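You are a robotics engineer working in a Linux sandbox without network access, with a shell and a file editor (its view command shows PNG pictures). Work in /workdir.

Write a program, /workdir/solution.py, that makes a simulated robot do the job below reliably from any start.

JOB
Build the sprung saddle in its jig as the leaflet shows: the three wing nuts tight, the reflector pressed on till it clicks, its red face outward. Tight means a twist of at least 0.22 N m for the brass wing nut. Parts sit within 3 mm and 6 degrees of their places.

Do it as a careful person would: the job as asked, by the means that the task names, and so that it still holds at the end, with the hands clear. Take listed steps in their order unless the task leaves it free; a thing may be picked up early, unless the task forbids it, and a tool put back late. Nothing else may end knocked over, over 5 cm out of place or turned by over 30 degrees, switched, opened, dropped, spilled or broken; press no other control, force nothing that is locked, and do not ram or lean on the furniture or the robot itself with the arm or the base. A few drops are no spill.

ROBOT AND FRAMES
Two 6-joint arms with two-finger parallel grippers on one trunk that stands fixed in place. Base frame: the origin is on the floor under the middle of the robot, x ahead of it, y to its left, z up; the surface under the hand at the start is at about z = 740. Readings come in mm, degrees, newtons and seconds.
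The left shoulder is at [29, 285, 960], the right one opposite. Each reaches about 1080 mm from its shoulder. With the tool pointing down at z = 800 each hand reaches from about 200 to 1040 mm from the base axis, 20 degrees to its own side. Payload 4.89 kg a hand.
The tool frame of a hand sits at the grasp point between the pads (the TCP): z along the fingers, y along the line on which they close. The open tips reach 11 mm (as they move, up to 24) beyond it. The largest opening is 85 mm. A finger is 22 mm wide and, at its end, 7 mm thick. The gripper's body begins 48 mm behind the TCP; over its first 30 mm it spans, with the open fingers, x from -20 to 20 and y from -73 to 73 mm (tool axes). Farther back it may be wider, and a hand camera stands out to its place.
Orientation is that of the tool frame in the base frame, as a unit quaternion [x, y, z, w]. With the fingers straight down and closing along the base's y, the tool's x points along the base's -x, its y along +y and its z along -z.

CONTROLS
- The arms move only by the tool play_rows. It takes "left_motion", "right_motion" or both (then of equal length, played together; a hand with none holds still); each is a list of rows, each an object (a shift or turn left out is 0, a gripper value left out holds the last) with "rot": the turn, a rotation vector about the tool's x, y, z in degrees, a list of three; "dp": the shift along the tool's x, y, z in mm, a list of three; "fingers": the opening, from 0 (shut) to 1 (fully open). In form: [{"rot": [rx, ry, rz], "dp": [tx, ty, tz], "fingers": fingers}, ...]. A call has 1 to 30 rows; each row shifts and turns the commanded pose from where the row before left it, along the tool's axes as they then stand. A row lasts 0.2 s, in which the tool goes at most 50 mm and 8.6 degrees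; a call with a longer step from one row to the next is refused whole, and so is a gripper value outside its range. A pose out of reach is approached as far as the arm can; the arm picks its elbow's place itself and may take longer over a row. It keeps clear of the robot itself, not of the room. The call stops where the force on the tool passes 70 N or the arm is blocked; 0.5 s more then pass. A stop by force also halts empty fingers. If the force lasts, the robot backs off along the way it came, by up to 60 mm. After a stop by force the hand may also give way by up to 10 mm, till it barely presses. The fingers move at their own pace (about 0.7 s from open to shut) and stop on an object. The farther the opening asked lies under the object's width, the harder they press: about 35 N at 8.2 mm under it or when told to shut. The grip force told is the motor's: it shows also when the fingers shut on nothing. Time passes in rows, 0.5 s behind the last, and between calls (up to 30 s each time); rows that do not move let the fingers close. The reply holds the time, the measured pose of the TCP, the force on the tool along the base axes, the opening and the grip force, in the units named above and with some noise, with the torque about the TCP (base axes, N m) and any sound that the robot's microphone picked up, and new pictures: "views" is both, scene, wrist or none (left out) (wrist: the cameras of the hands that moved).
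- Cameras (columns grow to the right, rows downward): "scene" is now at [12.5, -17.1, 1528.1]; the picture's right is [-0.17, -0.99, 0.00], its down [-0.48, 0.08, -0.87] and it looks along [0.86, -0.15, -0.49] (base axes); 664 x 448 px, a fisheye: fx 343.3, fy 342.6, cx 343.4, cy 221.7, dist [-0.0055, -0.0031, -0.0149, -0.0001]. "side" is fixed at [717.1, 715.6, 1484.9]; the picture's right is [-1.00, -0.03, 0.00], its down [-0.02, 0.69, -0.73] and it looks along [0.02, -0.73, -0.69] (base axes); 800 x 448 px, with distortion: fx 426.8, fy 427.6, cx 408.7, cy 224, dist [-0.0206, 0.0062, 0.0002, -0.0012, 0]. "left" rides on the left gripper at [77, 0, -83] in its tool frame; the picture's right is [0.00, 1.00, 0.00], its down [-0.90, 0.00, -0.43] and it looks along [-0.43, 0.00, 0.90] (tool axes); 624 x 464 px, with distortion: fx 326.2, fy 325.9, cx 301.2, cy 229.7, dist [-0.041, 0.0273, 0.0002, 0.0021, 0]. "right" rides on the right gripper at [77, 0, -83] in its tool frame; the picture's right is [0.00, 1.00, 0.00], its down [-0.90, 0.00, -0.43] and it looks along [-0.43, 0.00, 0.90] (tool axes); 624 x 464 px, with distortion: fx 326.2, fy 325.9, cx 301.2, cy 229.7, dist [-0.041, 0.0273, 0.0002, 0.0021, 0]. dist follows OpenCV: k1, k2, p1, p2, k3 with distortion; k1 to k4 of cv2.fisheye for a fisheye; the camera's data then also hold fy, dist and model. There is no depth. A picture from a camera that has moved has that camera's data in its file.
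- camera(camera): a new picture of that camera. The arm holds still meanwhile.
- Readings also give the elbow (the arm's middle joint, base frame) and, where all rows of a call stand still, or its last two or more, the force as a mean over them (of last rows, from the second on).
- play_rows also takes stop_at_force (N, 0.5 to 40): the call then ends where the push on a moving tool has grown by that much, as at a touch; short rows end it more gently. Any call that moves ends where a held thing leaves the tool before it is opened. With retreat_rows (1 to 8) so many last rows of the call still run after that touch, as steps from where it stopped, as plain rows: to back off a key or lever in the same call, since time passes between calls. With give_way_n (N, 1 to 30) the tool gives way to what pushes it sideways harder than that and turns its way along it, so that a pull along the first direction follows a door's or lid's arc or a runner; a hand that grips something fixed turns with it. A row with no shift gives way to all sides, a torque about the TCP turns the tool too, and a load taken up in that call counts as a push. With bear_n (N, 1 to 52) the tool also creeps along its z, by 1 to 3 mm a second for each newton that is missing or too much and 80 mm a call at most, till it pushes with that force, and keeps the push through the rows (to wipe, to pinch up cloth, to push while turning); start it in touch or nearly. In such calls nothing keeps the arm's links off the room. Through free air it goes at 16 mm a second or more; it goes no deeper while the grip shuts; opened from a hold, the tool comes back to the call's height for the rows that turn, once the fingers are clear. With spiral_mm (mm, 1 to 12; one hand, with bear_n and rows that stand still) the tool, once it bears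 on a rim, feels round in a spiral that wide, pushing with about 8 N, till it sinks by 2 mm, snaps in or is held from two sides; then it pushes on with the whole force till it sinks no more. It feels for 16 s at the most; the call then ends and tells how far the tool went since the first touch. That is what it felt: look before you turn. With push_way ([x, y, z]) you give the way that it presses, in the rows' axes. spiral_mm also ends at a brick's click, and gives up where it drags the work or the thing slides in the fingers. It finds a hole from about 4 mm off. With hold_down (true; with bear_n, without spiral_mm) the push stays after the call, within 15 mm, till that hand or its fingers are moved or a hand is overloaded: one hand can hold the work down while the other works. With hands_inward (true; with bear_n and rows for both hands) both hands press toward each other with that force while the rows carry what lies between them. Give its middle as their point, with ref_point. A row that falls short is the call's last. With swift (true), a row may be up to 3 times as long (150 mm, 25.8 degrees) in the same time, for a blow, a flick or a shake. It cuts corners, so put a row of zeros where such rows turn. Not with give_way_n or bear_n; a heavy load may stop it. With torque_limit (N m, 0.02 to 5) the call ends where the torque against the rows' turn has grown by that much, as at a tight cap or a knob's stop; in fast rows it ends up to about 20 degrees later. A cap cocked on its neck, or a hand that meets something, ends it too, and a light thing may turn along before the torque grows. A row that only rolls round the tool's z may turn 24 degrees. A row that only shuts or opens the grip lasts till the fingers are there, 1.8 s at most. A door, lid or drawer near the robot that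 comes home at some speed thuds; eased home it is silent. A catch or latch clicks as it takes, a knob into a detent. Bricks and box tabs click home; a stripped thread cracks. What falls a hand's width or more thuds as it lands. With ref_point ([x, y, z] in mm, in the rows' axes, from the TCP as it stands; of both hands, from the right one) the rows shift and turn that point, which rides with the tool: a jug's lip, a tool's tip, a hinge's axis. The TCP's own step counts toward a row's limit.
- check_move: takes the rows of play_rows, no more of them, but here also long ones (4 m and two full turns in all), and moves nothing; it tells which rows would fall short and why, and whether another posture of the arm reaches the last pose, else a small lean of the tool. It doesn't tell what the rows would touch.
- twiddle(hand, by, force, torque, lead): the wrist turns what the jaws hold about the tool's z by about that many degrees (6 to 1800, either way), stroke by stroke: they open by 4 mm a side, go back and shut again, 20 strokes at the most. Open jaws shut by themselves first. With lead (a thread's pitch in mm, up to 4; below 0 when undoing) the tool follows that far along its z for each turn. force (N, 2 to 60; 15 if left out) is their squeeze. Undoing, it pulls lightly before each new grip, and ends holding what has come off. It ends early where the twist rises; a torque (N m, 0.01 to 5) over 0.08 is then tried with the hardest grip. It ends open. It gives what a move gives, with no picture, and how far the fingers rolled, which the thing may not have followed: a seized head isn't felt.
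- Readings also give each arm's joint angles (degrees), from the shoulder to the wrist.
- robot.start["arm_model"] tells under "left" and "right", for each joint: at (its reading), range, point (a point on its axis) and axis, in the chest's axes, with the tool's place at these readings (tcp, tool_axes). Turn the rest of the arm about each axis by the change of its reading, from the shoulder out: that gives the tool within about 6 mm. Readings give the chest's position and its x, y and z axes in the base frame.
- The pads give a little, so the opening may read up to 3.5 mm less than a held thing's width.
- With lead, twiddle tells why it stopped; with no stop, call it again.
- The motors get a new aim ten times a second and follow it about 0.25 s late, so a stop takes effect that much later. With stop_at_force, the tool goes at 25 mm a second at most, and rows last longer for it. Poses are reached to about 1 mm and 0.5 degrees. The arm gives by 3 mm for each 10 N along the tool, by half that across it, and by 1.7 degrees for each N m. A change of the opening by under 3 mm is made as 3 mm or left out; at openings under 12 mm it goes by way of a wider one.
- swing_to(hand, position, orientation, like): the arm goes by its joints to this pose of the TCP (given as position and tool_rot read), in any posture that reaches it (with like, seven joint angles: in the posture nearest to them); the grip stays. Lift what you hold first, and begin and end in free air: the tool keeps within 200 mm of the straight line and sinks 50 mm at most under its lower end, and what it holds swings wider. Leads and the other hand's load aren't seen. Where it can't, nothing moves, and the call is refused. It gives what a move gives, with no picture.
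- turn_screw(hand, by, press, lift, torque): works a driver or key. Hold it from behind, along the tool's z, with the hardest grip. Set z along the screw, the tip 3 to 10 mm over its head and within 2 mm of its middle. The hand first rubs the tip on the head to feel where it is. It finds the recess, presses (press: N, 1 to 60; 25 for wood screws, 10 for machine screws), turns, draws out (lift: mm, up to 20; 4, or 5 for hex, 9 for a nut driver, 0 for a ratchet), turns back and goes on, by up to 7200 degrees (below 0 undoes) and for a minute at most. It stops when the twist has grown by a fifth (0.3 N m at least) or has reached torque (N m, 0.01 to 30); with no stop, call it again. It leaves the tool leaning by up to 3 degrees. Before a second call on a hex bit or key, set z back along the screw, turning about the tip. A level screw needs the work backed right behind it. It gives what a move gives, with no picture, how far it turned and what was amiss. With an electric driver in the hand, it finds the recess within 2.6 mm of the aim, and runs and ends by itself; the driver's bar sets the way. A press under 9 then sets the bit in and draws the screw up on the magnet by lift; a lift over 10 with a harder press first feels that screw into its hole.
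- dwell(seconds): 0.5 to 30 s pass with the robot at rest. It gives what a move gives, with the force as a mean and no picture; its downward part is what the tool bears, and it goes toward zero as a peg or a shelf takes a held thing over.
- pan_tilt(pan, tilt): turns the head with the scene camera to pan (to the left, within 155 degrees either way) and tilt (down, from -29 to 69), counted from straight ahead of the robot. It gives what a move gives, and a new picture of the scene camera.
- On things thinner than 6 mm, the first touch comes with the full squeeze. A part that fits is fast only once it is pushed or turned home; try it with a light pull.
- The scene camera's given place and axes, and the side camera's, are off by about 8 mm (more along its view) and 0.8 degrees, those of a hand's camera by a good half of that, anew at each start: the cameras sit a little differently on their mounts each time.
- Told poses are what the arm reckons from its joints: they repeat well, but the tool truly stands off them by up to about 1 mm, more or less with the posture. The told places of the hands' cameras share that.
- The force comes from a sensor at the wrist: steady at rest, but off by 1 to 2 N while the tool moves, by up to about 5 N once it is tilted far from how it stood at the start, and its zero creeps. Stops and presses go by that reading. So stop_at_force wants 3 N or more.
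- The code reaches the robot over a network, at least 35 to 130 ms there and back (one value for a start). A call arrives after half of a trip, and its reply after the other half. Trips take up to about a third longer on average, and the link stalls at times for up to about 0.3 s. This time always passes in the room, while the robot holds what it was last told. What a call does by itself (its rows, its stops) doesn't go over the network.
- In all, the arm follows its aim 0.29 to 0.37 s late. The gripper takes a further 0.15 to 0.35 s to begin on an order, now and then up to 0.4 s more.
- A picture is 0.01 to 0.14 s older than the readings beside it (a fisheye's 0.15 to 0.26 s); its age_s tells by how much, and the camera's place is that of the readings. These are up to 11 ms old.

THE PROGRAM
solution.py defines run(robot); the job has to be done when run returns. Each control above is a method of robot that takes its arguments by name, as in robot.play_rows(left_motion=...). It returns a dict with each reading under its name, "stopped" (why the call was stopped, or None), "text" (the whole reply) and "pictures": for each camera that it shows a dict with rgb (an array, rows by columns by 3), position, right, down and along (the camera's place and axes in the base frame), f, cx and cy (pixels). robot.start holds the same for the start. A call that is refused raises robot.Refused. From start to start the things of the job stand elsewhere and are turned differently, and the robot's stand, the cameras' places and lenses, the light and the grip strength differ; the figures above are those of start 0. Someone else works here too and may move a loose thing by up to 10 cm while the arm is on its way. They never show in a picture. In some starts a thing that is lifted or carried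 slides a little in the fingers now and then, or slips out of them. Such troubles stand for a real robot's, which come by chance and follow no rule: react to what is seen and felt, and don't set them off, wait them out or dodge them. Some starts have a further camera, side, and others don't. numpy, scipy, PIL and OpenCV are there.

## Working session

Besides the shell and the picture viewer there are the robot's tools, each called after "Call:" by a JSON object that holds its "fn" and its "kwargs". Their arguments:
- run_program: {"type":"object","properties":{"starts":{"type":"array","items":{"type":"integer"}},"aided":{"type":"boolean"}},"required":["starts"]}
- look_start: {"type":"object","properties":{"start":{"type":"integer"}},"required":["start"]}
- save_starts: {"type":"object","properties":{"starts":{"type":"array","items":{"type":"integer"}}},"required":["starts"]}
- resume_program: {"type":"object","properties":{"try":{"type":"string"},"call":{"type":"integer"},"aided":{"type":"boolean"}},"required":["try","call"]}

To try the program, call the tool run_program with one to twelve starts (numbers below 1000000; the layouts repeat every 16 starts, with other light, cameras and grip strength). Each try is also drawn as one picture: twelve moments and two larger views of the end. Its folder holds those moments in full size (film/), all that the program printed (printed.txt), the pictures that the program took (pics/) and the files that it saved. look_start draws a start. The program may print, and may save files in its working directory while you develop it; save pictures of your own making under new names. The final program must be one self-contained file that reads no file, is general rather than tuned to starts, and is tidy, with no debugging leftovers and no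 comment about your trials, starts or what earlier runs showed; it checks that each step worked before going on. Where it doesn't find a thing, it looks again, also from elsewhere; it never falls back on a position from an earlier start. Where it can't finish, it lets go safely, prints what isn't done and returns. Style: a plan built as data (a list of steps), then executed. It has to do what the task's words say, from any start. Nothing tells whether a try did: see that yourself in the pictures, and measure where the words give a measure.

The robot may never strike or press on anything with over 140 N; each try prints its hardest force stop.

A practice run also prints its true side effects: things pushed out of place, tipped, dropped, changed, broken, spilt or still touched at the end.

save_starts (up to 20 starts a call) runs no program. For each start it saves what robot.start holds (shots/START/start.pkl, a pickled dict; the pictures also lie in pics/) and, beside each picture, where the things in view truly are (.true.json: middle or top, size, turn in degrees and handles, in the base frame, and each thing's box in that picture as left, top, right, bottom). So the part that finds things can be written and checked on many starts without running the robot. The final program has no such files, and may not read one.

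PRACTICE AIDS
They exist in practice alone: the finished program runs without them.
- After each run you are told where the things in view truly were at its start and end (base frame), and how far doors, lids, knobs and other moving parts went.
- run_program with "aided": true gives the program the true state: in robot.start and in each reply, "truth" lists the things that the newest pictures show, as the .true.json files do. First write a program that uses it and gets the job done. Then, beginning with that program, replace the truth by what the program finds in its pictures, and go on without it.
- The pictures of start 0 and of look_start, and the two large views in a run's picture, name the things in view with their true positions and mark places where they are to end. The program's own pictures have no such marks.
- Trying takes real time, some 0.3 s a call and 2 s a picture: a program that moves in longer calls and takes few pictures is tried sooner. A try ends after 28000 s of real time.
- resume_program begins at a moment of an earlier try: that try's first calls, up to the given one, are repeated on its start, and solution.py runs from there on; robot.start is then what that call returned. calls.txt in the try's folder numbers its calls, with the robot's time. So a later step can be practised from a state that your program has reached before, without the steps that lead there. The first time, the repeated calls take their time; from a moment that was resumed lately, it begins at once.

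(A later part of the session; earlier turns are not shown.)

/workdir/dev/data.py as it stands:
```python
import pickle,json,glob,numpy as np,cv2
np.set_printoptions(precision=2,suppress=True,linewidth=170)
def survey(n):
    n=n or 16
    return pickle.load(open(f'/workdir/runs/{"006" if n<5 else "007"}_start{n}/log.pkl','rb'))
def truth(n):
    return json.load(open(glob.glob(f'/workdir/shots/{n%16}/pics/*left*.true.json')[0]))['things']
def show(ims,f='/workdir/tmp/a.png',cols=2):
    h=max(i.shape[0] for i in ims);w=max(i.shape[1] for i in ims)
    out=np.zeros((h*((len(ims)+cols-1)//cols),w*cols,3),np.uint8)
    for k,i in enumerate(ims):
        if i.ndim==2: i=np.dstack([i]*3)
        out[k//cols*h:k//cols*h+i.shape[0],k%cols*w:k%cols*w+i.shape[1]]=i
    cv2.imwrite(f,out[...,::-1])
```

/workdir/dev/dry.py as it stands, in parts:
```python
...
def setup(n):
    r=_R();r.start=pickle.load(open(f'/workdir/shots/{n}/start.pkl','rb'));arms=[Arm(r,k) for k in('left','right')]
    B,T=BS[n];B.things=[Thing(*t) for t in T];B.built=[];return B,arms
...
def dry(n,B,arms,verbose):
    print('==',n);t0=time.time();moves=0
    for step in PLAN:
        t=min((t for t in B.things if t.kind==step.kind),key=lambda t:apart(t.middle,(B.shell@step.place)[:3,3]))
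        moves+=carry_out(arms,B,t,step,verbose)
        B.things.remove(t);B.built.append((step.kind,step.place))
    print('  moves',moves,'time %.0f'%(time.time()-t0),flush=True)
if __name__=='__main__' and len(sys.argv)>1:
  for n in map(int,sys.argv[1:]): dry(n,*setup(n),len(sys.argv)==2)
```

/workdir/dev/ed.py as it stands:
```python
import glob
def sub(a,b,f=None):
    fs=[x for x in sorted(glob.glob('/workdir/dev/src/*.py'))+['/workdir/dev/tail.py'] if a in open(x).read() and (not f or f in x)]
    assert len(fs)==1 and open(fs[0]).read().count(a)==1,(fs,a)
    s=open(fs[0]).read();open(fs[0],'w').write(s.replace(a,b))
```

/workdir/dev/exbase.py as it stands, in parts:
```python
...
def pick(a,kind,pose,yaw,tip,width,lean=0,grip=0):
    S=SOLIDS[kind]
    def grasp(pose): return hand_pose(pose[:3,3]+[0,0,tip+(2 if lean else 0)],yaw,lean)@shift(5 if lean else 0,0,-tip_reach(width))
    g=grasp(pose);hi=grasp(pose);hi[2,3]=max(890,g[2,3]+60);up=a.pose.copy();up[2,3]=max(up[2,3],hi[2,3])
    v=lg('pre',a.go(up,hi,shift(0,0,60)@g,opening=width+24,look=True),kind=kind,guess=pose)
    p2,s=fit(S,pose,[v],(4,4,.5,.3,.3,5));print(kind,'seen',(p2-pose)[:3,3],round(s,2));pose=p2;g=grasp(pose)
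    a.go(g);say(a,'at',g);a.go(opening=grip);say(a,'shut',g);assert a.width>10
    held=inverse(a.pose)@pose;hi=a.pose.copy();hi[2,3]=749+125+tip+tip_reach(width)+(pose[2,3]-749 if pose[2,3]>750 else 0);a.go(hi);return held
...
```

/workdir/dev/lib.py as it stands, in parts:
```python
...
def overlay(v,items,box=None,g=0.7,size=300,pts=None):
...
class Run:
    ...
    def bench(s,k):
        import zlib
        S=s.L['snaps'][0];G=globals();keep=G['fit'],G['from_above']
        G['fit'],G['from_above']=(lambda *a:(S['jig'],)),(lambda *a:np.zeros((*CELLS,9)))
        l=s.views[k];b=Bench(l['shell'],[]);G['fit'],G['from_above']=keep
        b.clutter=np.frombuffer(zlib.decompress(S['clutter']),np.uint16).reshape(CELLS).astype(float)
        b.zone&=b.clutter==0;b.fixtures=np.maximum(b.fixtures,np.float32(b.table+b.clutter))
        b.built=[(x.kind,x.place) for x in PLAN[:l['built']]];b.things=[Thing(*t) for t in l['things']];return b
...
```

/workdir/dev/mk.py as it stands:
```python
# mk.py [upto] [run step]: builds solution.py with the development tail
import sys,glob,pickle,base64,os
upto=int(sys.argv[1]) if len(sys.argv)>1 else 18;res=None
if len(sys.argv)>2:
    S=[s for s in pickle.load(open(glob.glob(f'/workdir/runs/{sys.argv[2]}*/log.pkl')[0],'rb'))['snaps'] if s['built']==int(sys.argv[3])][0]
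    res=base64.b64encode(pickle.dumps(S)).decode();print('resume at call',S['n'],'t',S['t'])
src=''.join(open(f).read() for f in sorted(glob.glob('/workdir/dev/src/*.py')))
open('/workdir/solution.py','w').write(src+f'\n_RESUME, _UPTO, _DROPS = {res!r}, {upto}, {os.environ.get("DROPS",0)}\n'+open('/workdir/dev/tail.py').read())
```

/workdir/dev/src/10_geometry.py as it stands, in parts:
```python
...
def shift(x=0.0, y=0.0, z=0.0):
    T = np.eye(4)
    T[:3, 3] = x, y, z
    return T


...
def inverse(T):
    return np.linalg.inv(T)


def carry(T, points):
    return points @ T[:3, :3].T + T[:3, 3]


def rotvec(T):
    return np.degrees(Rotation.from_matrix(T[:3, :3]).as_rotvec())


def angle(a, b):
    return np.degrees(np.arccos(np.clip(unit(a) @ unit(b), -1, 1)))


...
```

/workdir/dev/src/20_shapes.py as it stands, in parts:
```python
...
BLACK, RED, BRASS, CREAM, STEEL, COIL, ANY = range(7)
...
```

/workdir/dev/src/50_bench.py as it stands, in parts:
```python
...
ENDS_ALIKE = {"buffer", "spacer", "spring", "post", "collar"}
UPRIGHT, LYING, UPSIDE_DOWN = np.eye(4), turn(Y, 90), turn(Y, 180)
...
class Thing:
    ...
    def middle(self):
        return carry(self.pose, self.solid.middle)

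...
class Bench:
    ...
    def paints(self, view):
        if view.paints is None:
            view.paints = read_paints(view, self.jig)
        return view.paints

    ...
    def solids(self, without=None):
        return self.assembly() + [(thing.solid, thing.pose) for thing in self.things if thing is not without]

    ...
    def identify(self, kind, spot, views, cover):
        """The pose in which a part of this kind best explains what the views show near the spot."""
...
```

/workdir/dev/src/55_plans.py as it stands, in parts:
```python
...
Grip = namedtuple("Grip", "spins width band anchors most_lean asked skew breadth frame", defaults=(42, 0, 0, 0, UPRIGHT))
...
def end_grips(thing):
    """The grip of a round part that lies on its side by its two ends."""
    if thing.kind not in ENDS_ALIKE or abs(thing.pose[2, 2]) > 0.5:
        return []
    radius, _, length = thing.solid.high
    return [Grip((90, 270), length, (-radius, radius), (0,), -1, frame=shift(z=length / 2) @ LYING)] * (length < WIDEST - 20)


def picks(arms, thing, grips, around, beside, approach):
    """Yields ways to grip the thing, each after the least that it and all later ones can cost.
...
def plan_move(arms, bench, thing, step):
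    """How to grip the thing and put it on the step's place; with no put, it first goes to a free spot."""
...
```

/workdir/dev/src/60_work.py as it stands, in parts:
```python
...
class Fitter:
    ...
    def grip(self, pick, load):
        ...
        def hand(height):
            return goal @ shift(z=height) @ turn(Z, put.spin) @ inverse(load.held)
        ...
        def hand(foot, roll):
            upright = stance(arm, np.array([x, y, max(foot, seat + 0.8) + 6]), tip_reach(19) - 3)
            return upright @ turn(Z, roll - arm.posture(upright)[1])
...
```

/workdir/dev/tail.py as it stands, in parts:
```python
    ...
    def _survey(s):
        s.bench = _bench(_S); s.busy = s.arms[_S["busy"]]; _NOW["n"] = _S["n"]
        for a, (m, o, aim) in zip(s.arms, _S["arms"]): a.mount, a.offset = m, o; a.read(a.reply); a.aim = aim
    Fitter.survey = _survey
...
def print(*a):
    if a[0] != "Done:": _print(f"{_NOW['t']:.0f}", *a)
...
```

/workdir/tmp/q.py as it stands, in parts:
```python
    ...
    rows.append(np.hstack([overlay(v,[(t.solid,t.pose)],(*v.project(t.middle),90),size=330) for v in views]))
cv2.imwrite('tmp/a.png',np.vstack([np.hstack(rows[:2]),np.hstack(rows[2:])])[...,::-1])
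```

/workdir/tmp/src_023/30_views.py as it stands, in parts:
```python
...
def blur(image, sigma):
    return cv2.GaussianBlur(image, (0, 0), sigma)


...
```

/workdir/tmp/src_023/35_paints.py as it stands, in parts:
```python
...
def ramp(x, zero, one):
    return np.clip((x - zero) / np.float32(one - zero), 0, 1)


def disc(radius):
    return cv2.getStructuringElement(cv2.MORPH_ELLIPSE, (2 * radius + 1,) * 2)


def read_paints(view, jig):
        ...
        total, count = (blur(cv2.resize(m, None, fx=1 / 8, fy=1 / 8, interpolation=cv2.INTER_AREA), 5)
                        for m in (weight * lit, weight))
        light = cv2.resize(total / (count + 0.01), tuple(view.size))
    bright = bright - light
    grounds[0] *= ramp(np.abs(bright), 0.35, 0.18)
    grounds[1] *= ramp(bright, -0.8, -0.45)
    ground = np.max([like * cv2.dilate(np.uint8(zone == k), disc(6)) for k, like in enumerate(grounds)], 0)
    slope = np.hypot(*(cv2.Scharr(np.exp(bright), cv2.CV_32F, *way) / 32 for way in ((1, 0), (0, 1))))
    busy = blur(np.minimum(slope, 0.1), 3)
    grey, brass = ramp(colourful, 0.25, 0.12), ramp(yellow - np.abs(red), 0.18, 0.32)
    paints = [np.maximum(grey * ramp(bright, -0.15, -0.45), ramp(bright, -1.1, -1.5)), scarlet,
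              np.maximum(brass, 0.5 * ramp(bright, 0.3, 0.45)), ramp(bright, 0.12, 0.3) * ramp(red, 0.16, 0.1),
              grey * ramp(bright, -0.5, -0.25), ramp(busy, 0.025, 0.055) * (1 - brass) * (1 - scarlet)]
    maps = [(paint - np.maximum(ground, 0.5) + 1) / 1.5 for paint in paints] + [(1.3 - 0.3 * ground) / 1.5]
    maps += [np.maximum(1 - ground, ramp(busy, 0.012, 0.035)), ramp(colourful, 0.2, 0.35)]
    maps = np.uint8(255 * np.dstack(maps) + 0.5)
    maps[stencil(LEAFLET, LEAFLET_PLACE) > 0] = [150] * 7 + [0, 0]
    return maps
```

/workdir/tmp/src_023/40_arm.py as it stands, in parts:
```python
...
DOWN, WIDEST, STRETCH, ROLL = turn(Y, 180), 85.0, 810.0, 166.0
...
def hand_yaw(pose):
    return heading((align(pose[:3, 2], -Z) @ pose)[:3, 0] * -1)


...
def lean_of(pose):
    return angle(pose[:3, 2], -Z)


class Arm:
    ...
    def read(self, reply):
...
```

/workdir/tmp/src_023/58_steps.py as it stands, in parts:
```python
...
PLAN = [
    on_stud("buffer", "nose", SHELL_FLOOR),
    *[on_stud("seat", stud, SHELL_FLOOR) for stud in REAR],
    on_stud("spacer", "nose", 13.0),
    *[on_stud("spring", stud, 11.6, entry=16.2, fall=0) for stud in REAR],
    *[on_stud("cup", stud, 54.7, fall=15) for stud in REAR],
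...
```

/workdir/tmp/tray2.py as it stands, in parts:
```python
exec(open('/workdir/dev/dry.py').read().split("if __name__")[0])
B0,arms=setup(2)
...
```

```bash
cd /workdir && grep -n "FORCED\|search\|TROUBLE\|FAILED" runs/023_start43/trace.txt | tail -22 | cut -c1-200; grep -n "FORCED\|search\|TROUBLE\|FAILED" runs/023_start39/trace.txt | tail -32 | cut -c1-220; python - <<'EOF'
exec(open('/workdir/dev/lib.py').read())
for r in ('023_start43','023_start39'):
    R=Run(r);print(r,[(k,int(l['t']),l['built']) for k,l in enumerate(R.views) if l['tag']=='take_stock'][::3])
EOF
```

```text
100: 245.2 c88    TROUBLE the spring left the right hand
107: 258.0 c95    search {'spring': 1} left {} ['spring [1007.3 -224.4  771.7] tilt 0 0.43', 'spring [ 948.8 -232.2  771.5] tilt 3 0.50']
131: 294.7 c111   FORCED DROP spring 7
132: 297.4 c112   TROUBLE the spring left the right hand
139: 310.1 c119   search {'spring': 1} left {'spring': 1} ['reflector [845.7 176.2 757.5] tilt 89 0.76', 'cup [ 883.9 -286.   754. ] tilt 2 0.39']
140: 325.4 c124   search {'spring': 1} left {'spring': 1} ['reflector [845.7 176.2 757.5] tilt 89 0.76', 'cup [ 883.9 -286.   754. ] tilt 2 0.39']
141: 342.1 c130   search {'spring': 1} left {'spring': 1} ['reflector [845.7 176.2 757.5] tilt 89 0.76', 'cup [ 883.9 -286.   754. ] tilt 2 0.39']
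142: 357.1 c135   search {'spring': 1} left {'spring': 1} ['reflector [845.7 176.2 757.5] tilt 89 0.76', 'cup [ 883.9 -286.   754. ] tilt 2 0.39']
143: 374.4 c141   search {'spring': 1} left {'spring': 1} ['reflector [845.7 176.2 757.5] tilt 89 0.76', 'cup [ 883.9 -286.   754. ] tilt 2 0.39']
144: 374.4 c141   search {'buffer': 3, 'spring': 1, 'cup': 2, 'frame': 1, 'nut': 3, 'post': 1, 'collar': 1, 'reflector': 1} left {'spring': 1} 
145: 374.4 c141   TROUBLE no spring is in sight
152: 403.3 c148   search {'spring': 1} left {'spring': 1} ['buffer [723.4  91.6 750.2] tilt 33 0.64', 'nut [ 953.4 -486.2  759.5] tilt 1 0.47']
153: 417.0 c153   search {'spring': 1} left {} ['nut [ 953.4 -486.2  759.5] tilt 1 0.47', 'spring [ 872.3 -162.   769.1] tilt 93 0.38']
154: 417.0 c153   TROUBLE no spring is within reach
161: 433.1 c160   search {'spring': 1} left {'spring': 1} ['buffer [723.4  91.6 750.2] tilt 33 0.64', 'nut [ 953.4 -486.2  759.5] tilt 1 0.47']
162: 448.2 c165   search {'spring': 1} left {'spring': 1} ['buffer [723.4  91.6 750.2] tilt 33 0.64', 'nut [ 953.4 -486.2  759.5] tilt 1 0.47']
163: 466.1 c171   search {'spring': 1} left {'spring': 1} ['buffer [723.4  91.6 750.2] tilt 33 0.64', 'nut [ 953.4 -486.2  759.5] tilt 1 0.47']
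164: 482.3 c176   search {'spring': 1} left {'spring': 1} ['buffer [723.4  91.6 750.2] tilt 33 0.64', 'nut [ 953.4 -486.2  759.5] tilt 1 0.47']
165: 500.6 c182   search {'spring': 1} left {'spring': 1} ['buffer [723.4  91.6 750.2] tilt 33 0.64', 'nut [ 953.4 -486.2  759.5] tilt 1 0.47']
166: 500.6 c182   search {'buffer': 3, 'spring': 1, 'cup': 2, 'frame': 1, 'nut': 3, 'post': 1, 'collar': 1, 'reflector': 1} left {'spring': 1} 
167: 500.6 c182   TROUBLE no spring is in sight
173: 525.6 c186 FAILED spring on the rear left stud
388: 940.6 c365 FAILED buffer on the rear right stud
416: 985.1 c385   FORCED DROP nut 11
417: 988.6 c386   TROUBLE the nut left the right hand
424:1000.6 c393   search {'nut': 1} left {} ['post [735.2 355.3 800.6] tilt 0 0.57', 'nut [ 802.2 -137.8  759.1] tilt 1 0.62']
443:1029.8 c407   TROUBLE no nut is within reach
450:1042.2 c414   search {'nut': 1} left {} ['post [735.2 355.3 800.6] tilt 0 0.57', 'nut [ 802.4 -137.9  759.1] tilt 1 0.62']
456:1050.5 c416   TROUBLE no nut is within reach
463:1065.7 c423   search {'nut': 1} left {'nut': 1} ['reflector [797.1 246.8 756.6] tilt 89 0.64', 'post [735.2 355.3 800.6] tilt 0 0.57']
464:1079.4 c428   search {'nut': 1} left {'nut': 1} ['reflector [797.1 246.8 756.6] tilt 89 0.64', 'post [735.2 355.3 800.6] tilt 0 0.57']
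465:1097.3 c434   search {'nut': 1} left {'nut': 1} ['reflector [797.1 246.8 756.6] tilt 89 0.64', 'post [735.2 355.3 800.6] tilt 0 0.57']
466:1113.0 c439   search {'nut': 1} left {'nut': 1} ['reflector [797.1 246.8 756.6] tilt 89 0.64', 'post [735.2 355.3 800.6] tilt 0 0.57']
467:1131.3 c445   search {'nut': 1} left {'nut': 1} ['reflector [797.1 246.8 756.6] tilt 89 0.64', 'post [735.2 355.3 800.6] tilt 0 0.57']
468:1131.3 c445   search {'nut': 1, 'post': 1, 'collar': 1, 'reflector': 1} left {} 
474:1148.0 c447   TROUBLE no nut is within reach
481:1163.0 c454   search {'nut': 1} left {} ['post [735.1 354.3 800.8] tilt 1 0.64', 'nut [ 802.2 -137.8  759.1] tilt 1 0.60']
482:1163.0 c454   TROUBLE no nut is within reach
488:1171.0 c458 FAILED nut on the rear right stud
497:1184.7 c464   FORCED DROP post 4
499:1186.8 c465   TROUBLE the post left the left hand
507:1201.1 c472   search {'post': 1} left {} ['reflector [797.  246.9 756.7] tilt 88 0.61', 'post [859.8 411.6 791.6] tilt 4 0.39']
513:1213.3 c477   search {'post': 1} left {'post': 1} ['collar [568.3 282.9 746.7] tilt 0 0.74', 'reflector [797.  246.9 756.7] tilt 88 0.61']
514:1227.8 c482   search {'post': 1} left {} ['reflector [797.  246.9 756.7] tilt 88 0.61', 'post [734.3 353.4 800.4] tilt 1 0.41']
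520:1240.1 c487   search {'post': 1} left {} ['reflector [797.  246.9 756.7] tilt 88 0.61', 'post [839.7 486.  791.5] tilt 0 0.39']
526:1251.1 c492   search {'post': 1} left {} ['reflector [797.  246.9 756.7] tilt 88 0.61', 'post [984.  367.4 800.9] tilt 1 0.53']
532:1262.3 c497   search {'post': 1} left {} ['reflector [797.  246.9 756.7] tilt 88 0.61', 'post [745.9 359.7 800.6] tilt 1 0.29']
538:1275.1 c502   search {'post': 1} left {} ['reflector [797.  246.9 756.7] tilt 88 0.61', 'post [842.1 490.3 791.6] tilt 2 0.37']
544:1286.5 c507   search {'post': 1} left {} ['reflector [797.  246.9 756.7] tilt 88 0.61', 'post [981.8 373.  800.6] tilt 1 0.50']
550:1297.7 c512   search {'post': 1} left {} ['reflector [797.  246.9 756.7] tilt 88 0.61', 'post [808.5 411.5 749.7] tilt 90 0.27']
555:1305.4 c514   TROUBLE no grip on a post was found
562:1320.4 c521   search {'post': 1} left {} ['reflector [797.  246.9 756.7] tilt 88 0.61', 'post [890.9 548.4 791.7] tilt 3 0.39']
568:1332.0 c526   search {'post': 1} left {} ['reflector [797.  246.9 756.7] tilt 88 0.61', 'post [996.7 412.3 791.6] tilt 2 0.39']
574:1343.5 c531   search {'post': 1} left {} ['reflector [797.  246.9 756.7] tilt 88 0.61', 'post [1063.2  542.   791.7] tilt 3 0.47']
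023_start43 [(36, 196, 3), (47, 254, 4), (58, 306, 5), (83, 399, 5), (93, 429, 5)]
023_start39 [(24, 98, 0), (31, 130, 0), (50, 249, 3), (61, 312, 4), (72, 371, 5), (82, 425, 5), (93, 499, 6), (108, 573, 8), (132, 692, 11), (157, 779, 11), (182, 862, 11), (215, 996, 13), (224, 1038, 14), (231, 1061, 14), (258, 1159, 14), (267, 1197, 15), (272, 1209, 15), (282, 1236, 15), (287, 1247, 15), (292, 1258, 15), (297, 1271, 15), (302, 1282, 15), (307, 1293, 15), (314, 1316, 15), (319, 1328, 15), (324, 1339, 15), (329, 1351, 15)]
```

```bash
cd /workdir && cat > tmp/c.py <<'EOF'
exec(open('/workdir/dev/dry.py').read().split("if __name__")[0])
np.set_printoptions(precision=1,suppress=True,linewidth=200)
def d(t): return f"{t.kind} {t.middle.round()} tilt {angle(t.pose[:3,2],Z):.0f} s {t.share:.2f} g {t.gain:.0f} c {t.colour:.2f} e {t.exposure:.1f}"
for r,k,kind,spot,n in(('023_start43',58,'spring',(871,-164),11),('023_start39',215,'nut',(802,-138),7)):
    R=Run(r);B=R.bench(k);V=[R[j] for j in range(k,k+3)];arms=setup(n)[1]
    t=B.identify(kind,np.array(spot,float),V,B.solids());print(d(t));B.things.append(t)
    step=PLAN[len(B.built)];t0=time.time();m=plan_move(arms,B,t,step)
    print(step.name,'%.0fs'%(time.time()-t0),m.pick and (m.cost,m.pick.arm.name,m.pick.grip.width,lean_of(m.pick.hand),hand_yaw(m.pick.hand),[w[:3,3] for w in m.pick.way],m.pick.hand[:3,3],bool(m.put)))
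    print(carry(inverse(B.shell),t.middle),rotvec(inverse(B.shell)@t.pose))
    ims=[]
    for v in V:
        ims.append(overlay(v,[(t.solid,t.pose)],size=330))
    for v in V:
        w=lambda:None;rgb=v.rgb;v.rgb=np.repeat(B.paints(v)[...,COIL if kind=='spring' else BRASS,None],3,2);ims.append(overlay(v,[(t.solid,t.pose)],size=330,g=1));v.rgb=rgb
    cv2.imwrite(f'tmp/{kind}.png',np.hstack(ims)[...,::-1])
cv2.imwrite('tmp/a.png',np.vstack([cv2.imread(f'tmp/{k}.png') for k in('spring','nut')]))
EOF
python tmp/c.py
```

```text
spring [ 872. -162.  768.] tilt 87 s 0.31 g -62 c -0.07 e 2.7Traceback (most recent call last):
  File "/workdir/tmp/c.py", line 7, in <module>
    step=PLAN[len(B.built)];t0=time.time();m=plan_move(arms,B,t,step)
                                             ~~~~~~~~~^^^^^^^^^^^^^^^
  File "/workdir/dev/src/55_plans.py", line 277, in plan_move
    for least, pick, load in source(arms, bench, thing) if not best.pick else []:
                             ~~~~~~^^^^^^^^^^^^^^^^^^^^
  File "/workdir/dev/src/55_plans.py", line 210, in tight_picks
    return picks(arms, thing, GRIPS[thing.kind] + end_grips(thing), Relief(bench, saddle=False), beside, approach)
                                                  ~~~~~~~~~^^^^^^^
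  File "/workdir/dev/src/55_plans.py", line 141, in end_grips
    return [Grip((90, 270), length, (-radius, radius), (0,), -1, frame=shift(z=length / 2) @ LYING)] * (length < WIDEST - 20)
           ~~~~~~~~~~~~~~~~~~~~~~~~~~~~~~~~~~~~~~~~~~~~~~~~~~~~~~~~~~~~~~~~~~~~~~~~~~~~~~~~~~~~~~~~~~^~~~~~~~~~~~~~~~~~~~~~~~
TypeError: can't multiply sequence by non-int of type 'numpy.bool'
```

```bash
cd /workdir && cat > tmp/e.py <<'EOF'
exec(open('dev/ed.py').read())
sub('''    if thing.kind not in ENDS_ALIKE or abs(thing.pose[2, 2]) > 0.5:
        return []
    radius, _, length = thing.solid.high
    return [Grip((90, 270), length, (-radius, radius), (0,), -1, frame=shift(z=length / 2) @ LYING)] * (length < WIDEST - 20)
''','''    radius, _, length = thing.solid.high
    if thing.kind not in ENDS_ALIKE or abs(thing.pose[2, 2]) > 0.5 or length > WIDEST - 20:
        return []
    return [Grip((90, 270), length, (-radius, radius), (0,), -1, frame=shift(z=length / 2) @ LYING)]
''')
EOF
python tmp/e.py; python tmp/c.py
```

```text
spring [ 872. -162.  768.] tilt 87 s 0.31 g -62 c -0.07 e 2.7
spring on the rear left stud 6s (np.float64(131.78552608046357), 'right', np.float64(47.5), np.float64(3.098866208760474), np.float64(-32.44494512088388), [array([ 870.2, -165.6,  840.6]), array([ 871.8, -163.1,  784.7])], array([ 871.8, -163.1,  781.7]), False)
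[-67.7   6.8  18.7] [105.6 -30.6 111.5]
nut [ 802. -138.  759.] tilt 1 s 0.62 g 1279 c 0.36 e 3.0
nut on the rear left stud 1s (np.float64(87.76715381085828), 'right', 38.0, np.float64(23.927740616074455), np.float64(-66.67643937636413), [array([ 811.1, -157.1,  853.5]), array([ 801.8, -136.4,  802.3])], array([ 801.8, -136.4,  788.3]), False)
[-142.4   27.6    9.6] [ -0.8   0.9 -66.7]
```

View /workdir/tmp/a.png

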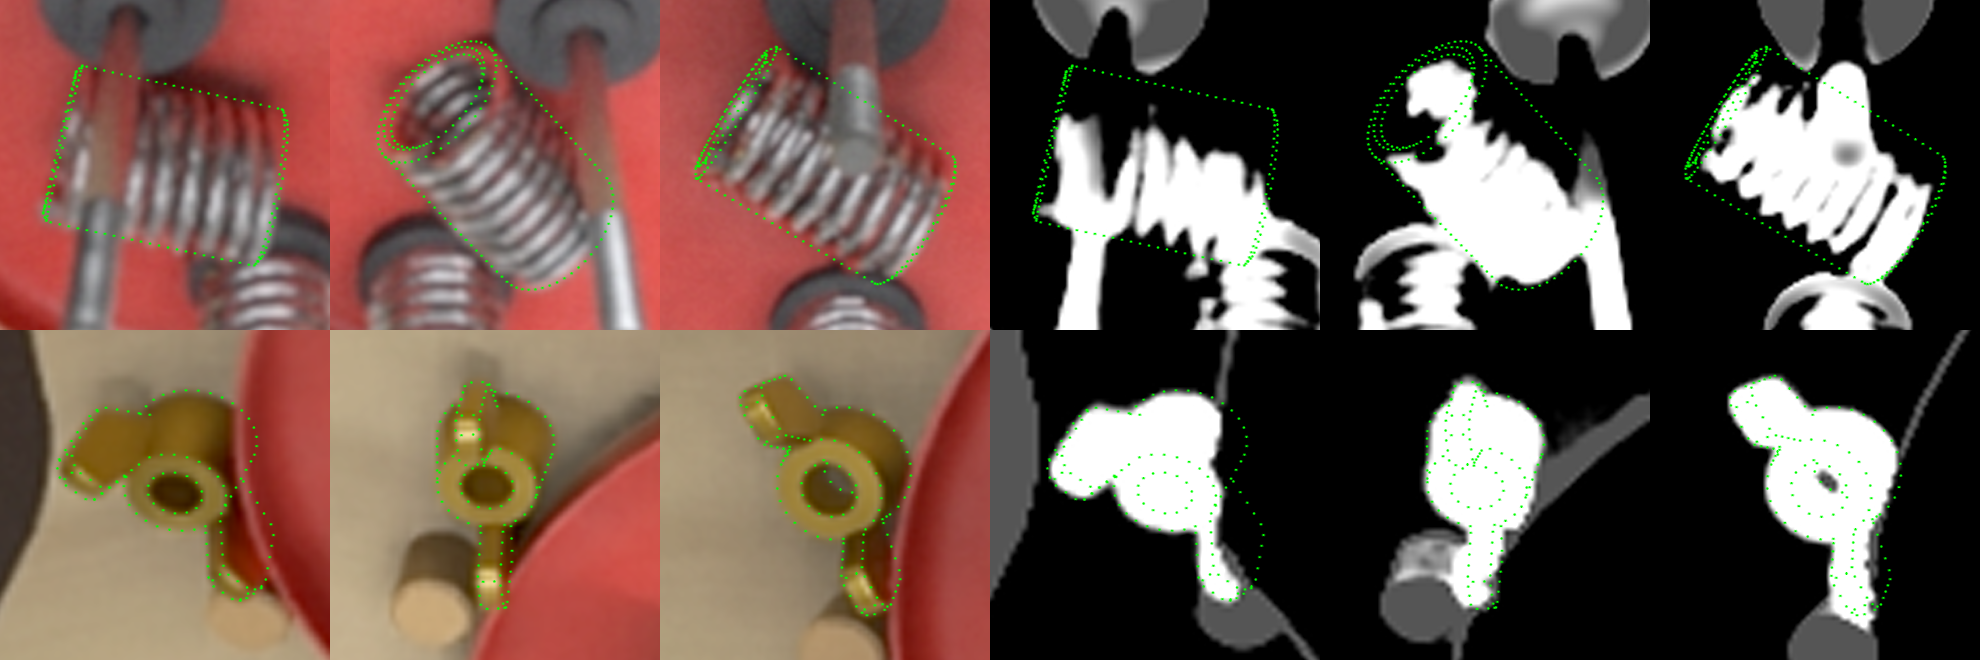

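```bash
cd /workdir && cat > tmp/e.py <<'EOF'
exec(open('dev/ed.py').read())
sub('''    busy = blur(np.minimum(slope, 0.1), 3)
    grey, brass = ramp(colourful, 0.25, 0.12), ramp(yellow - np.abs(red), 0.18, 0.32)
''','''    busy = blur(np.minimum(slope, 0.1), 3)
    grey, brass = ramp(colourful, 0.25, 0.12), ramp(yellow - np.abs(red), 0.18, 0.32)
    coil = ramp(busy, 0.025, 0.055) * (1 - brass) * (1 - scarlet)
    coil = np.maximum(coil, scarlet * ramp(busy, 0.015, 0.035) * cv2.dilate(coil, disc(7)))  # coils mirror the shell
''')
sub("ramp(busy, 0.025, 0.055) * (1 - brass) * (1 - scarlet)]","coil]")
EOF
python tmp/e.py; python tmp/c.py;  timeout 500 python dev/det.py t 023_start43 023_start33 2>&1 | cut -c1-200
```

```text
spring [ 872. -163.  768.] tilt 87 s 0.30 g 307 c 0.23 e 2.7
spring on the rear left stud 6s (np.float64(132.0298013128335), 'right', np.float64(47.5), np.float64(3.4190749381299734), np.float64(-32.127106011672325), [array([ 870.1, -166.1,  840.4]), array([ 871.9, -163.3,  784.5])], array([ 871.9, -163.3,  781.5]), False)
[-67.8   6.6  18.5] [105.5 -30.3 112. ]
nut [ 802. -138.  759.] tilt 1 s 0.62 g 1279 c 0.36 e 3.0
nut on the rear left stud 1s (np.float64(87.76715381085828), 'right', 38.0, np.float64(23.927740616074455), np.float64(-66.67643937636413), [array([ 811.1, -157.1,  853.5]), array([ 801.8, -136.4,  802.3])], array([ 801.8, -136.4,  788.3]), False)
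[-142.4   27.6    9.6] [ -0.8   0.9 -66.7]
== 023_start33
   take_stock 24 {'buffer': 1} 1s ['buffer [849.  44. 756.] tilt 0 s 0.74 g 673 e 2.2']
    NEW buffer [849.  44. 756.] tilt 0 s 0.74 g 673 e 2.2
   sweep 27 {'buffer': 1} 1s ['buffer [849.  44. 756.] tilt 1 s 0.70 g 729 e 3.5']
    NEW buffer [849.  44. 756.] tilt 1 s 0.70 g 729 e 3.5
   sweep 32 {'buffer': 1} 1s ['buffer [849.  45. 756.] tilt 1 s 0.71 g 740 e 2.6']
    NEW buffer [849.  45. 756.] tilt 1 s 0.71 g 740 e 2.6
   sweep 37 {'buffer': 1} 1s ['buffer [849.  45. 757.] tilt 1 s 0.69 g 585 e 1.5']
    NEW buffer [849.  45. 757.] tilt 1 s 0.69 g 585 e 1.5
   sweep 42 {'buffer': 1} 1s ['buffer [850.  44. 756.] tilt 1 s 0.74 g 647 e 2.1']
    NEW buffer [850.  44. 756.] tilt 1 s 0.74 g 647 e 2.1
   sweep 51 {'buffer': 1} 1s ['buffer [849.  44. 756.] tilt 1 s 0.76 g 672 e 1.5']
    NEW buffer [849.  44. 756.] tilt 1 s 0.76 g 672 e 1.5
   sweep 56 {'buffer': 1} 1s ['buffer [849.  45. 756.] tilt 1 s 0.64 g 385 e 1.9']
    NEW buffer [849.  45. 756.] tilt 1 s 0.64 g 385 e 1.9
   sweep 61 {'buffer': 1} 1s ['buffer [849.  45. 756.] tilt 1 s 0.74 g 522 e 1.0']
    NEW buffer [849.  45. 756.] tilt 1 s 0.74 g 522 e 1.0
   sweep 66 {'buffer': 1} 1s ['buffer [849.  45. 756.] tilt 1 s 0.73 g 534 e 1.8']
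    NEW buffer [849.  45. 756.] tilt 1 s 0.73 g 534 e 1.8
   sweep 75 {'buffer': 1} 1s ['buffer [848.  46. 756.] tilt 1 s 0.67 g 503 e 2.7']
    NEW buffer [848.  46. 756.] tilt 1 s 0.67 g 503 e 2.7
   sweep 80 {'buffer': 1} 1s ['buffer [848.  47. 757.] tilt 2 s 0.68 g 466 e 1.5']
    NEW buffer [848.  47. 757.] tilt 2 s 0.68 g 466 e 1.5
   sweep 85 {'buffer': 1} 1s ['buffer [848.  47. 756.] tilt 2 s 0.71 g 443 e 1.0']
    NEW buffer [848.  47. 756.] tilt 2 s 0.71 g 443 e 1.0
   sweep 90 {'buffer': 1} 1s ['buffer [848.  47. 756.] tilt 1 s 0.74 g 462 e 1.4']
    NEW buffer [848.  47. 756.] tilt 1 s 0.74 g 462 e 1.4
== 023_start43
   take_stock 36 {'spacer': 1} 1s ['spacer [882.  80. 775.] tilt 0 s 0.85 g 1356 e 2.1']
   take_stock 47 {'spring': 1} 1s ['spring [ 949. -232.  772.] tilt 3 s 0.51 g 863 e 3.0']
   take_stock 58 {'spring': 1} 3s ['spring [ 873. -162.  768.] tilt 92 s 0.29 g 300 e 2.7']
    NEW spring [ 873. -162.  768.] tilt 92 s 0.29 g 300 e 2.7
   sweep 61 {'spring': 1} 2s ['spring [ 873. -161.  768.] tilt 93 s 0.36 g 457 e 3.8']
    NEW spring [ 873. -161.  768.] tilt 93 s 0.36 g 457 e 3.8
   sweep 66 {'spring': 1} 3s []
   sweep 71 {'spring': 1} 3s ['spring [ 876. -170.  768.] tilt 93 s 0.33 g 198 e 1.3']
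    NEW spring [ 876. -170.  768.] tilt 93 s 0.33 g 198 e 1.3
   sweep 76 {'spring': 1} 4s ['spring [ 874. -161.  768.] tilt 89 s 0.27 g 185 e 3.0']
    NEW spring [ 874. -161.  768.] tilt 89 s 0.27 g 185 e 3.0
   take_stock 83 {'spring': 1} 3s ['spring [ 879. -154.  769.] tilt 88 s 0.32 g 318 e 1.9']
    NEW spring [ 879. -154.  769.] tilt 88 s 0.32 g 318 e 1.9
   sweep 86 {'spring': 1} 2s ['spring [ 872. -163.  769.] tilt 88 s 0.38 g 495 e 3.5']
    NEW spring [ 872. -163.  769.] tilt 88 s 0.38 g 495 e 3.5
   take_stock 93 {'spring': 1} 1s ['spring [ 874. -158.  768.] tilt 90 s 0.45 g 307 e 0.8']
    NEW spring [ 874. -158.  768.] tilt 90 s 0.45 g 307 e 0.8
   sweep 96 {'spring': 1} 3s ['spring [ 875. -164.  768.] tilt 86 s 0.26 g 254 e 1.8']
    NEW spring [ 875. -164.  768.] tilt 86 s 0.26 g 254 e 1.8
   sweep 101 {'spring': 1} 4s []
   sweep 106 {'spring': 1} 3s []
   sweep 111 {'spring': 1} 2s ['spring [ 873. -161.  768.] tilt 96 s 0.37 g 460 e 3.8']
    NEW spring [ 873. -161.  768.] tilt 96 s 0.37 g 460 e 3.8
```

```bash
cd /workdir && cat > tmp/e.py <<'EOF'
exec(open('dev/ed.py').read())
sub("a.read(a.reply); a.aim = aim","a.read(a.reply); a.aim = aim if np.abs(aim - a.pose).max() < 3 else a.pose\n        s.busy = min(s.arms, key=lambda a: abs(a.pose[1, 3]))")
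EOF
python tmp/e.py; (timeout 1500 python dev/det.py s 021 022 023 > tmp/s.txt 2>&1 &); grep -n "==" runs/023_start43/trace.txt | cut -c1-80; sed -n 110,116p runs/023_start43/calls.txt | cut -c1-150; python dev/mk.py 7 023_start43 5
```

```text
8:  53.7 c22  == buffer on the nose stud cpu 25 real 121 mem 450
24: 109.6 c33  == seat on the rear right stud cpu 35 real 201 mem 450
41: 140.5 c45  == seat on the rear left stud cpu 42 real 256 mem 450
56: 167.2 c56  == spacer on the nose stud cpu 45 real 328 mem 450
89: 225.8 c81  == spring on the rear right stud cpu 51 real 410 mem 450
122: 284.0 c106 == spring on the rear left stud cpu 55 real 502 mem 450
110 292.5 s play_rows
111 294.7 s play_rows
112 297.4 s play_rows
113 299.0 s play_rows
114 299.9 s play_rows
115 301.7 s play_rows
116 304.3 s play_rows
resume at call 106 t 284.0
```

Call:
{"fn": "resume_program", "kwargs": {"try": "023_start43", "call": 114, "aided": true}}

```text
start 43: the program ran to its end; ended at 480 s after 69 calls; force stops 0; side effects: none; picture: runs/024_start43/film.png
truly, at the start (base frame, mm): rubber spring seat middle [790.0, -290.0, 755.0], turned -90.0 degrees; coil spring middle [1007.0, -226.0, 773.0], turned -73.0 degrees; spring cup middle [883.0, -287.0, 755.0], turned 129.0 degrees; rubber spring seat middle [719.0, -453.0, 752.0], turned -69.0 degrees; coil spring middle [1010.0, -484.0, 773.0], turned 103.0 degrees; spring cup middle [909.0, -369.0, 755.0], turned 0.0 degrees; cream rubber buffer middle [780.0, 85.0, 754.0], turned -90.0 degrees; cream rubber buffer middle [754.0, 187.0, 754.0], turned -12.0 degrees; cream rubber buffer middle [838.0, 85.0, 754.0], turned -90.0 degrees; cream rubber buffer middle [723.0, 91.0, 751.0], turned 19.0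 degrees; brass nose spacer middle [861.0, 278.0, 776.0], turned 99.0 degrees; black saddle frame middle [952.0, 179.0, 766.0], turned -90.0 degrees; seat post middle [785.0, 255.0, 801.0], turned -90.0 degrees; red post collar middle [686.0, 337.0, 747.0], turned -159.0 degrees; brass wing nut middle [659.0, -330.0, 751.0], turned -163.0 degrees; brass wing nut middle [841.0, -477.0, 760.0], turned 1.0 degrees
truly, at the end (base frame, mm): rubber spring seat middle [925.0, -158.0, 758.0], turned -75.0 degrees; coil spring middle [834.0, -159.0, 784.0], turned 150.0 degrees; spring cup middle [883.0, -287.0, 755.0], turned 129.0 degrees; rubber spring seat middle [834.0, -158.0, 758.0], turned -53.0 degrees; coil spring middle [925.0, -158.0, 784.0], turned 168.0 degrees; spring cup middle [924.0, -157.0, 810.0], turned 15.0 degrees; cream rubber buffer middle [780.0, 85.0, 754.0], turned -90.0 degrees; cream rubber buffer middle [879.0, -10.0, 757.0], turned -23.0 degrees; cream rubber buffer middle [838.0, 85.0, 754.0], turned -90.0 degrees; cream rubber buffer middle [723.0, 91.0, 751.0], turned 19.0 degrees; brass nose spacer middle [880.0, -9.0, 789.0], turned 109.0 degrees; black saddle frame middle [952.0, 179.0, 766.0], turned -90.0 degrees; seat post middle [785.0, 255.0, 801.0], turned -90.0 degrees; red post collar middle [686.0, 337.0, 747.0], turned -159.0 degrees; brass wing nut middle [659.0, -330.0, 751.0], turned -163.0 degrees; brass wing nut middle [841.0, -477.0, 760.0], turned 1.0 degrees
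end 480.4 built 7 pictures 21 cpu 26 real 637 mem 227
```

```bash
cd /workdir && grep -v " fit " runs/024_start43/trace.txt | cut -c1-190 | head -50; cat tmp/s.txt | cut -c1-150
```

```text
 299.9 c106 == spring on the rear left stud cpu 2 real 347 mem 146
 299.9 c106   choose right spring [1007.3 -224.4  771.7] tilt 0 cost 13 direct True lean 20 yaw 0 open 51
 304.5 c108   inspect False spring [1007.3 -224.4  771.7] tilt 0 [ 82.3 -66.4 -12.3]
 304.5 c108   MISSING {'spring': 1}
 310.9 c111   search {'spring': 1} left {} ['cup [ 883.9 -286.   754. ] tilt 2 0.00', 'spring [ 872.  -161.5  768. ] tilt 90 0.26']
 310.9 c111   choose right spring [ 872.  -161.5  768. ] tilt 90 cost 130 direct False lean 0 yaw -37 open 66
 324.0 c113   inspect True spring [ 871.3 -163.1  767.9] tilt 90 [ 0.3  0.9 -1.1]
 324.0 c113   grip right spring [ 871.3 -163.1  767.9] tilt 90 cost 2 direct False lean 0 yaw -37 open 66 TIGHT
 334.1 c115     feel short 0.0 F [-0.5  0.   0.8] w 66.4 lean 0 at [ 871.2 -163.1  783.8]
 335.1 c116     feel short 0.0 F [-0.5 -0.3  1.2] w 66.4 lean 0 at [ 871.1 -162.9  780.9]
 337.0 c117    gripped 48.1 32.5 [-0.8 -0.2  1.1] [-0.09  0.11 -0.42]
 337.9 c118     feel short 0.0 F [-0.1 -0.3 -0.2] w 48.1 lean 0 at [ 871.3 -163.4  783.9]
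 341.1 c119     feel short 0.0 F [-0.7 -0.5  0. ] w 48.1 lean 0 at [ 871.3 -163.3  840.9]
 341.1 c119   set_down
 344.6 c120    held 48.1 32.8 [-0.8  0.8 -0.5]
 349.1 c122     feel short 5.02 F [-0.5  0.5  0.5] w 48.1 lean 0 at [619.4 -46.8 769. ]
 351.5 c124   choose right spring [619.5 -46.7 755.9] tilt 90 cost 32 direct True lean 60 yaw 105 open 51
 360.0 c126   inspect True spring [606.8 -49.3 755.9] tilt 90 [ 2.8  2.7 -1.1]
 360.0 c126   grip right spring [606.8 -49.3 755.9] tilt 90 cost 21 direct False lean 60 yaw 92 open 51 
 365.8 c128     feel short 0.0 F [2.7 0.3 2. ] w 51.1 lean 60 at [606.7 -26.6 763.5]
 367.7 c129    gripped 32.8 33.2 [ 3.2 -0.2  2.7] [ 0.55  0.14 -0.01]
 372.7 c130    held 32.8 33.2 [-0.3  0.9  6.1]
 378.6 c132     feel short 11.81 F [ 0.  -0.2 -0.1] w 32.8 lean 30 at [ 826.7 -159.4  815.3]
 379.8 c133     feel short 9.3 F [-0.1 -0.6  1.7] w 32.8 lean 30 at [ 826.8 -159.   812.8]
 381.0 c134     feel short 9.2 F [ 0.2 -0.6  1.6] w 32.8 lean 30 at [ 826.8 -159.   812.7]
 385.1 c135     feel short 0.0 F [-0.4  0.   0.3] w 32.8 lean 30 at [ 827.2 -158.7  893.6]
 386.9 c136    held 32.8 32.3 [0.3 0.4 5. ]
 393.0 c138     feel short 8.77 F [0.9 0.4 2.7] w 32.8 lean 30 at [ 826.7 -158.9  812.8]
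 394.2 c139     feel short 8.67 F [0.4 0.2 3.1] w 32.8 lean 30 at [ 826.6 -158.9  812.7]
 398.3 c140     feel short 0.0 F [-0.1  0.3  0.1] w 32.8 lean 30 at [ 827.1 -158.8  893.1]
 400.1 c141    held 32.8 32.7 [0.5 0.9 5.2]
 406.2 c143     feel short 8.46 F [-0.2  0.   2.1] w 32.8 lean 30 at [ 825.8 -158.8  812.7]
 407.5 c144     feel short 8.46 F [0.  0.5 2.4] w 32.8 lean 30 at [ 825.7 -158.8  812.7]
 411.6 c145     feel short 0.0 F [-0.3  0.1  0.1] w 32.8 lean 30 at [ 826.1 -158.9  893.4]
 414.3 c146    held 32.8 32.9 [0.7 0.7 5.1]
 420.4 c148     feel short 11.0 F [-0.5  0.1  1. ] w 32.8 lean 30 at [ 827.6 -159.5  815.1]
 421.7 c149     feel short 8.5 F [-0.3 -0.6  1.1] w 32.8 lean 30 at [ 828.1 -159.7  812.6]
 422.9 c150     feel short 8.5 F [-0.2 -0.1  1.9] w 32.8 lean 30 at [ 828.1 -159.7  812.6]
 427.9 c151     feel short 0.0 F [-0.7  0.4  0.8] w 32.8 lean 30 at [ 828.1 -159.5  892.3]
 429.6 c152    held 32.8 32.8 [0.8 0.4 5.4]
 435.6 c154     feel short 12.13 F [-0.2 -1.   2.1] w 32.8 lean 30 at [ 826.6 -157.2  816.1]
 436.8 c155     feel short 11.73 F [ 0.2 -0.8  1.7] w 32.8 lean 30 at [ 826.6 -157.3  815.7]
 440.9 c156     feel short 0.0 F [-0.3  0.2  0.3] w 32.8 lean 30 at [ 827.  -157.3  896.3]
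 442.6 c157    held 32.8 32.7 [0.4 0.8 2.1]
 448.8 c159     feel short 8.16 F [-0.5  0.3  0.2] w 32.8 lean 30 at [ 826.5 -160.   815.2]
 450.1 c160     feel short 5.47 F [-0.8  0.1  1.9] w 32.8 lean 30 at [ 826.7 -159.9  812.5]
 454.1 c163   sight [ 0.06 -0.77 -2.14]
 454.1 c163 == cup on the rear right stud cpu 23 real 605 mem 227
 454.1 c163   choose right cup [ 908.8 -367.8  754.8] tilt 0 cost 11 direct True lean 10 yaw -0 open 56
 459.5 c165   inspect True cup [ 909.8 -368.   754.6] tilt 0 [ 0.8  1.  -0.4]
== 021_start11
  survey 20s {}
== 021_start14
  survey 23s {}
== 021_start3
  survey 20s {}
== 021_start4
  survey 24s {}
== 021_start5
  survey 23s {}
== 021_start6
  survey 21s {}
== 022_start20
  survey 25s {}
== 022_start22
  survey 21s {}
== 022_start24
  survey 22s {}
== 022_start29
  survey 24s {}
== 022_start31
  survey 24s {}
== 022_start78
  survey 28s {}
    NEW post [735. 455. 800.] tilt 2 s 0.47 g 775 e 3.6
    GONE post [ 987. -193.  756.]
== 023_start33
  survey 22s {}
== 023_start34
  survey 22s {}
== 023_start35
  survey 21s {}
== 023_start39
  survey 21s {}
== 023_start43
  survey 23s {}
== 023_start94
  survey 25s {}
```

```bash
cd /workdir && DROPS=0.4 python dev/mk.py
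```

```text
(no output)
```

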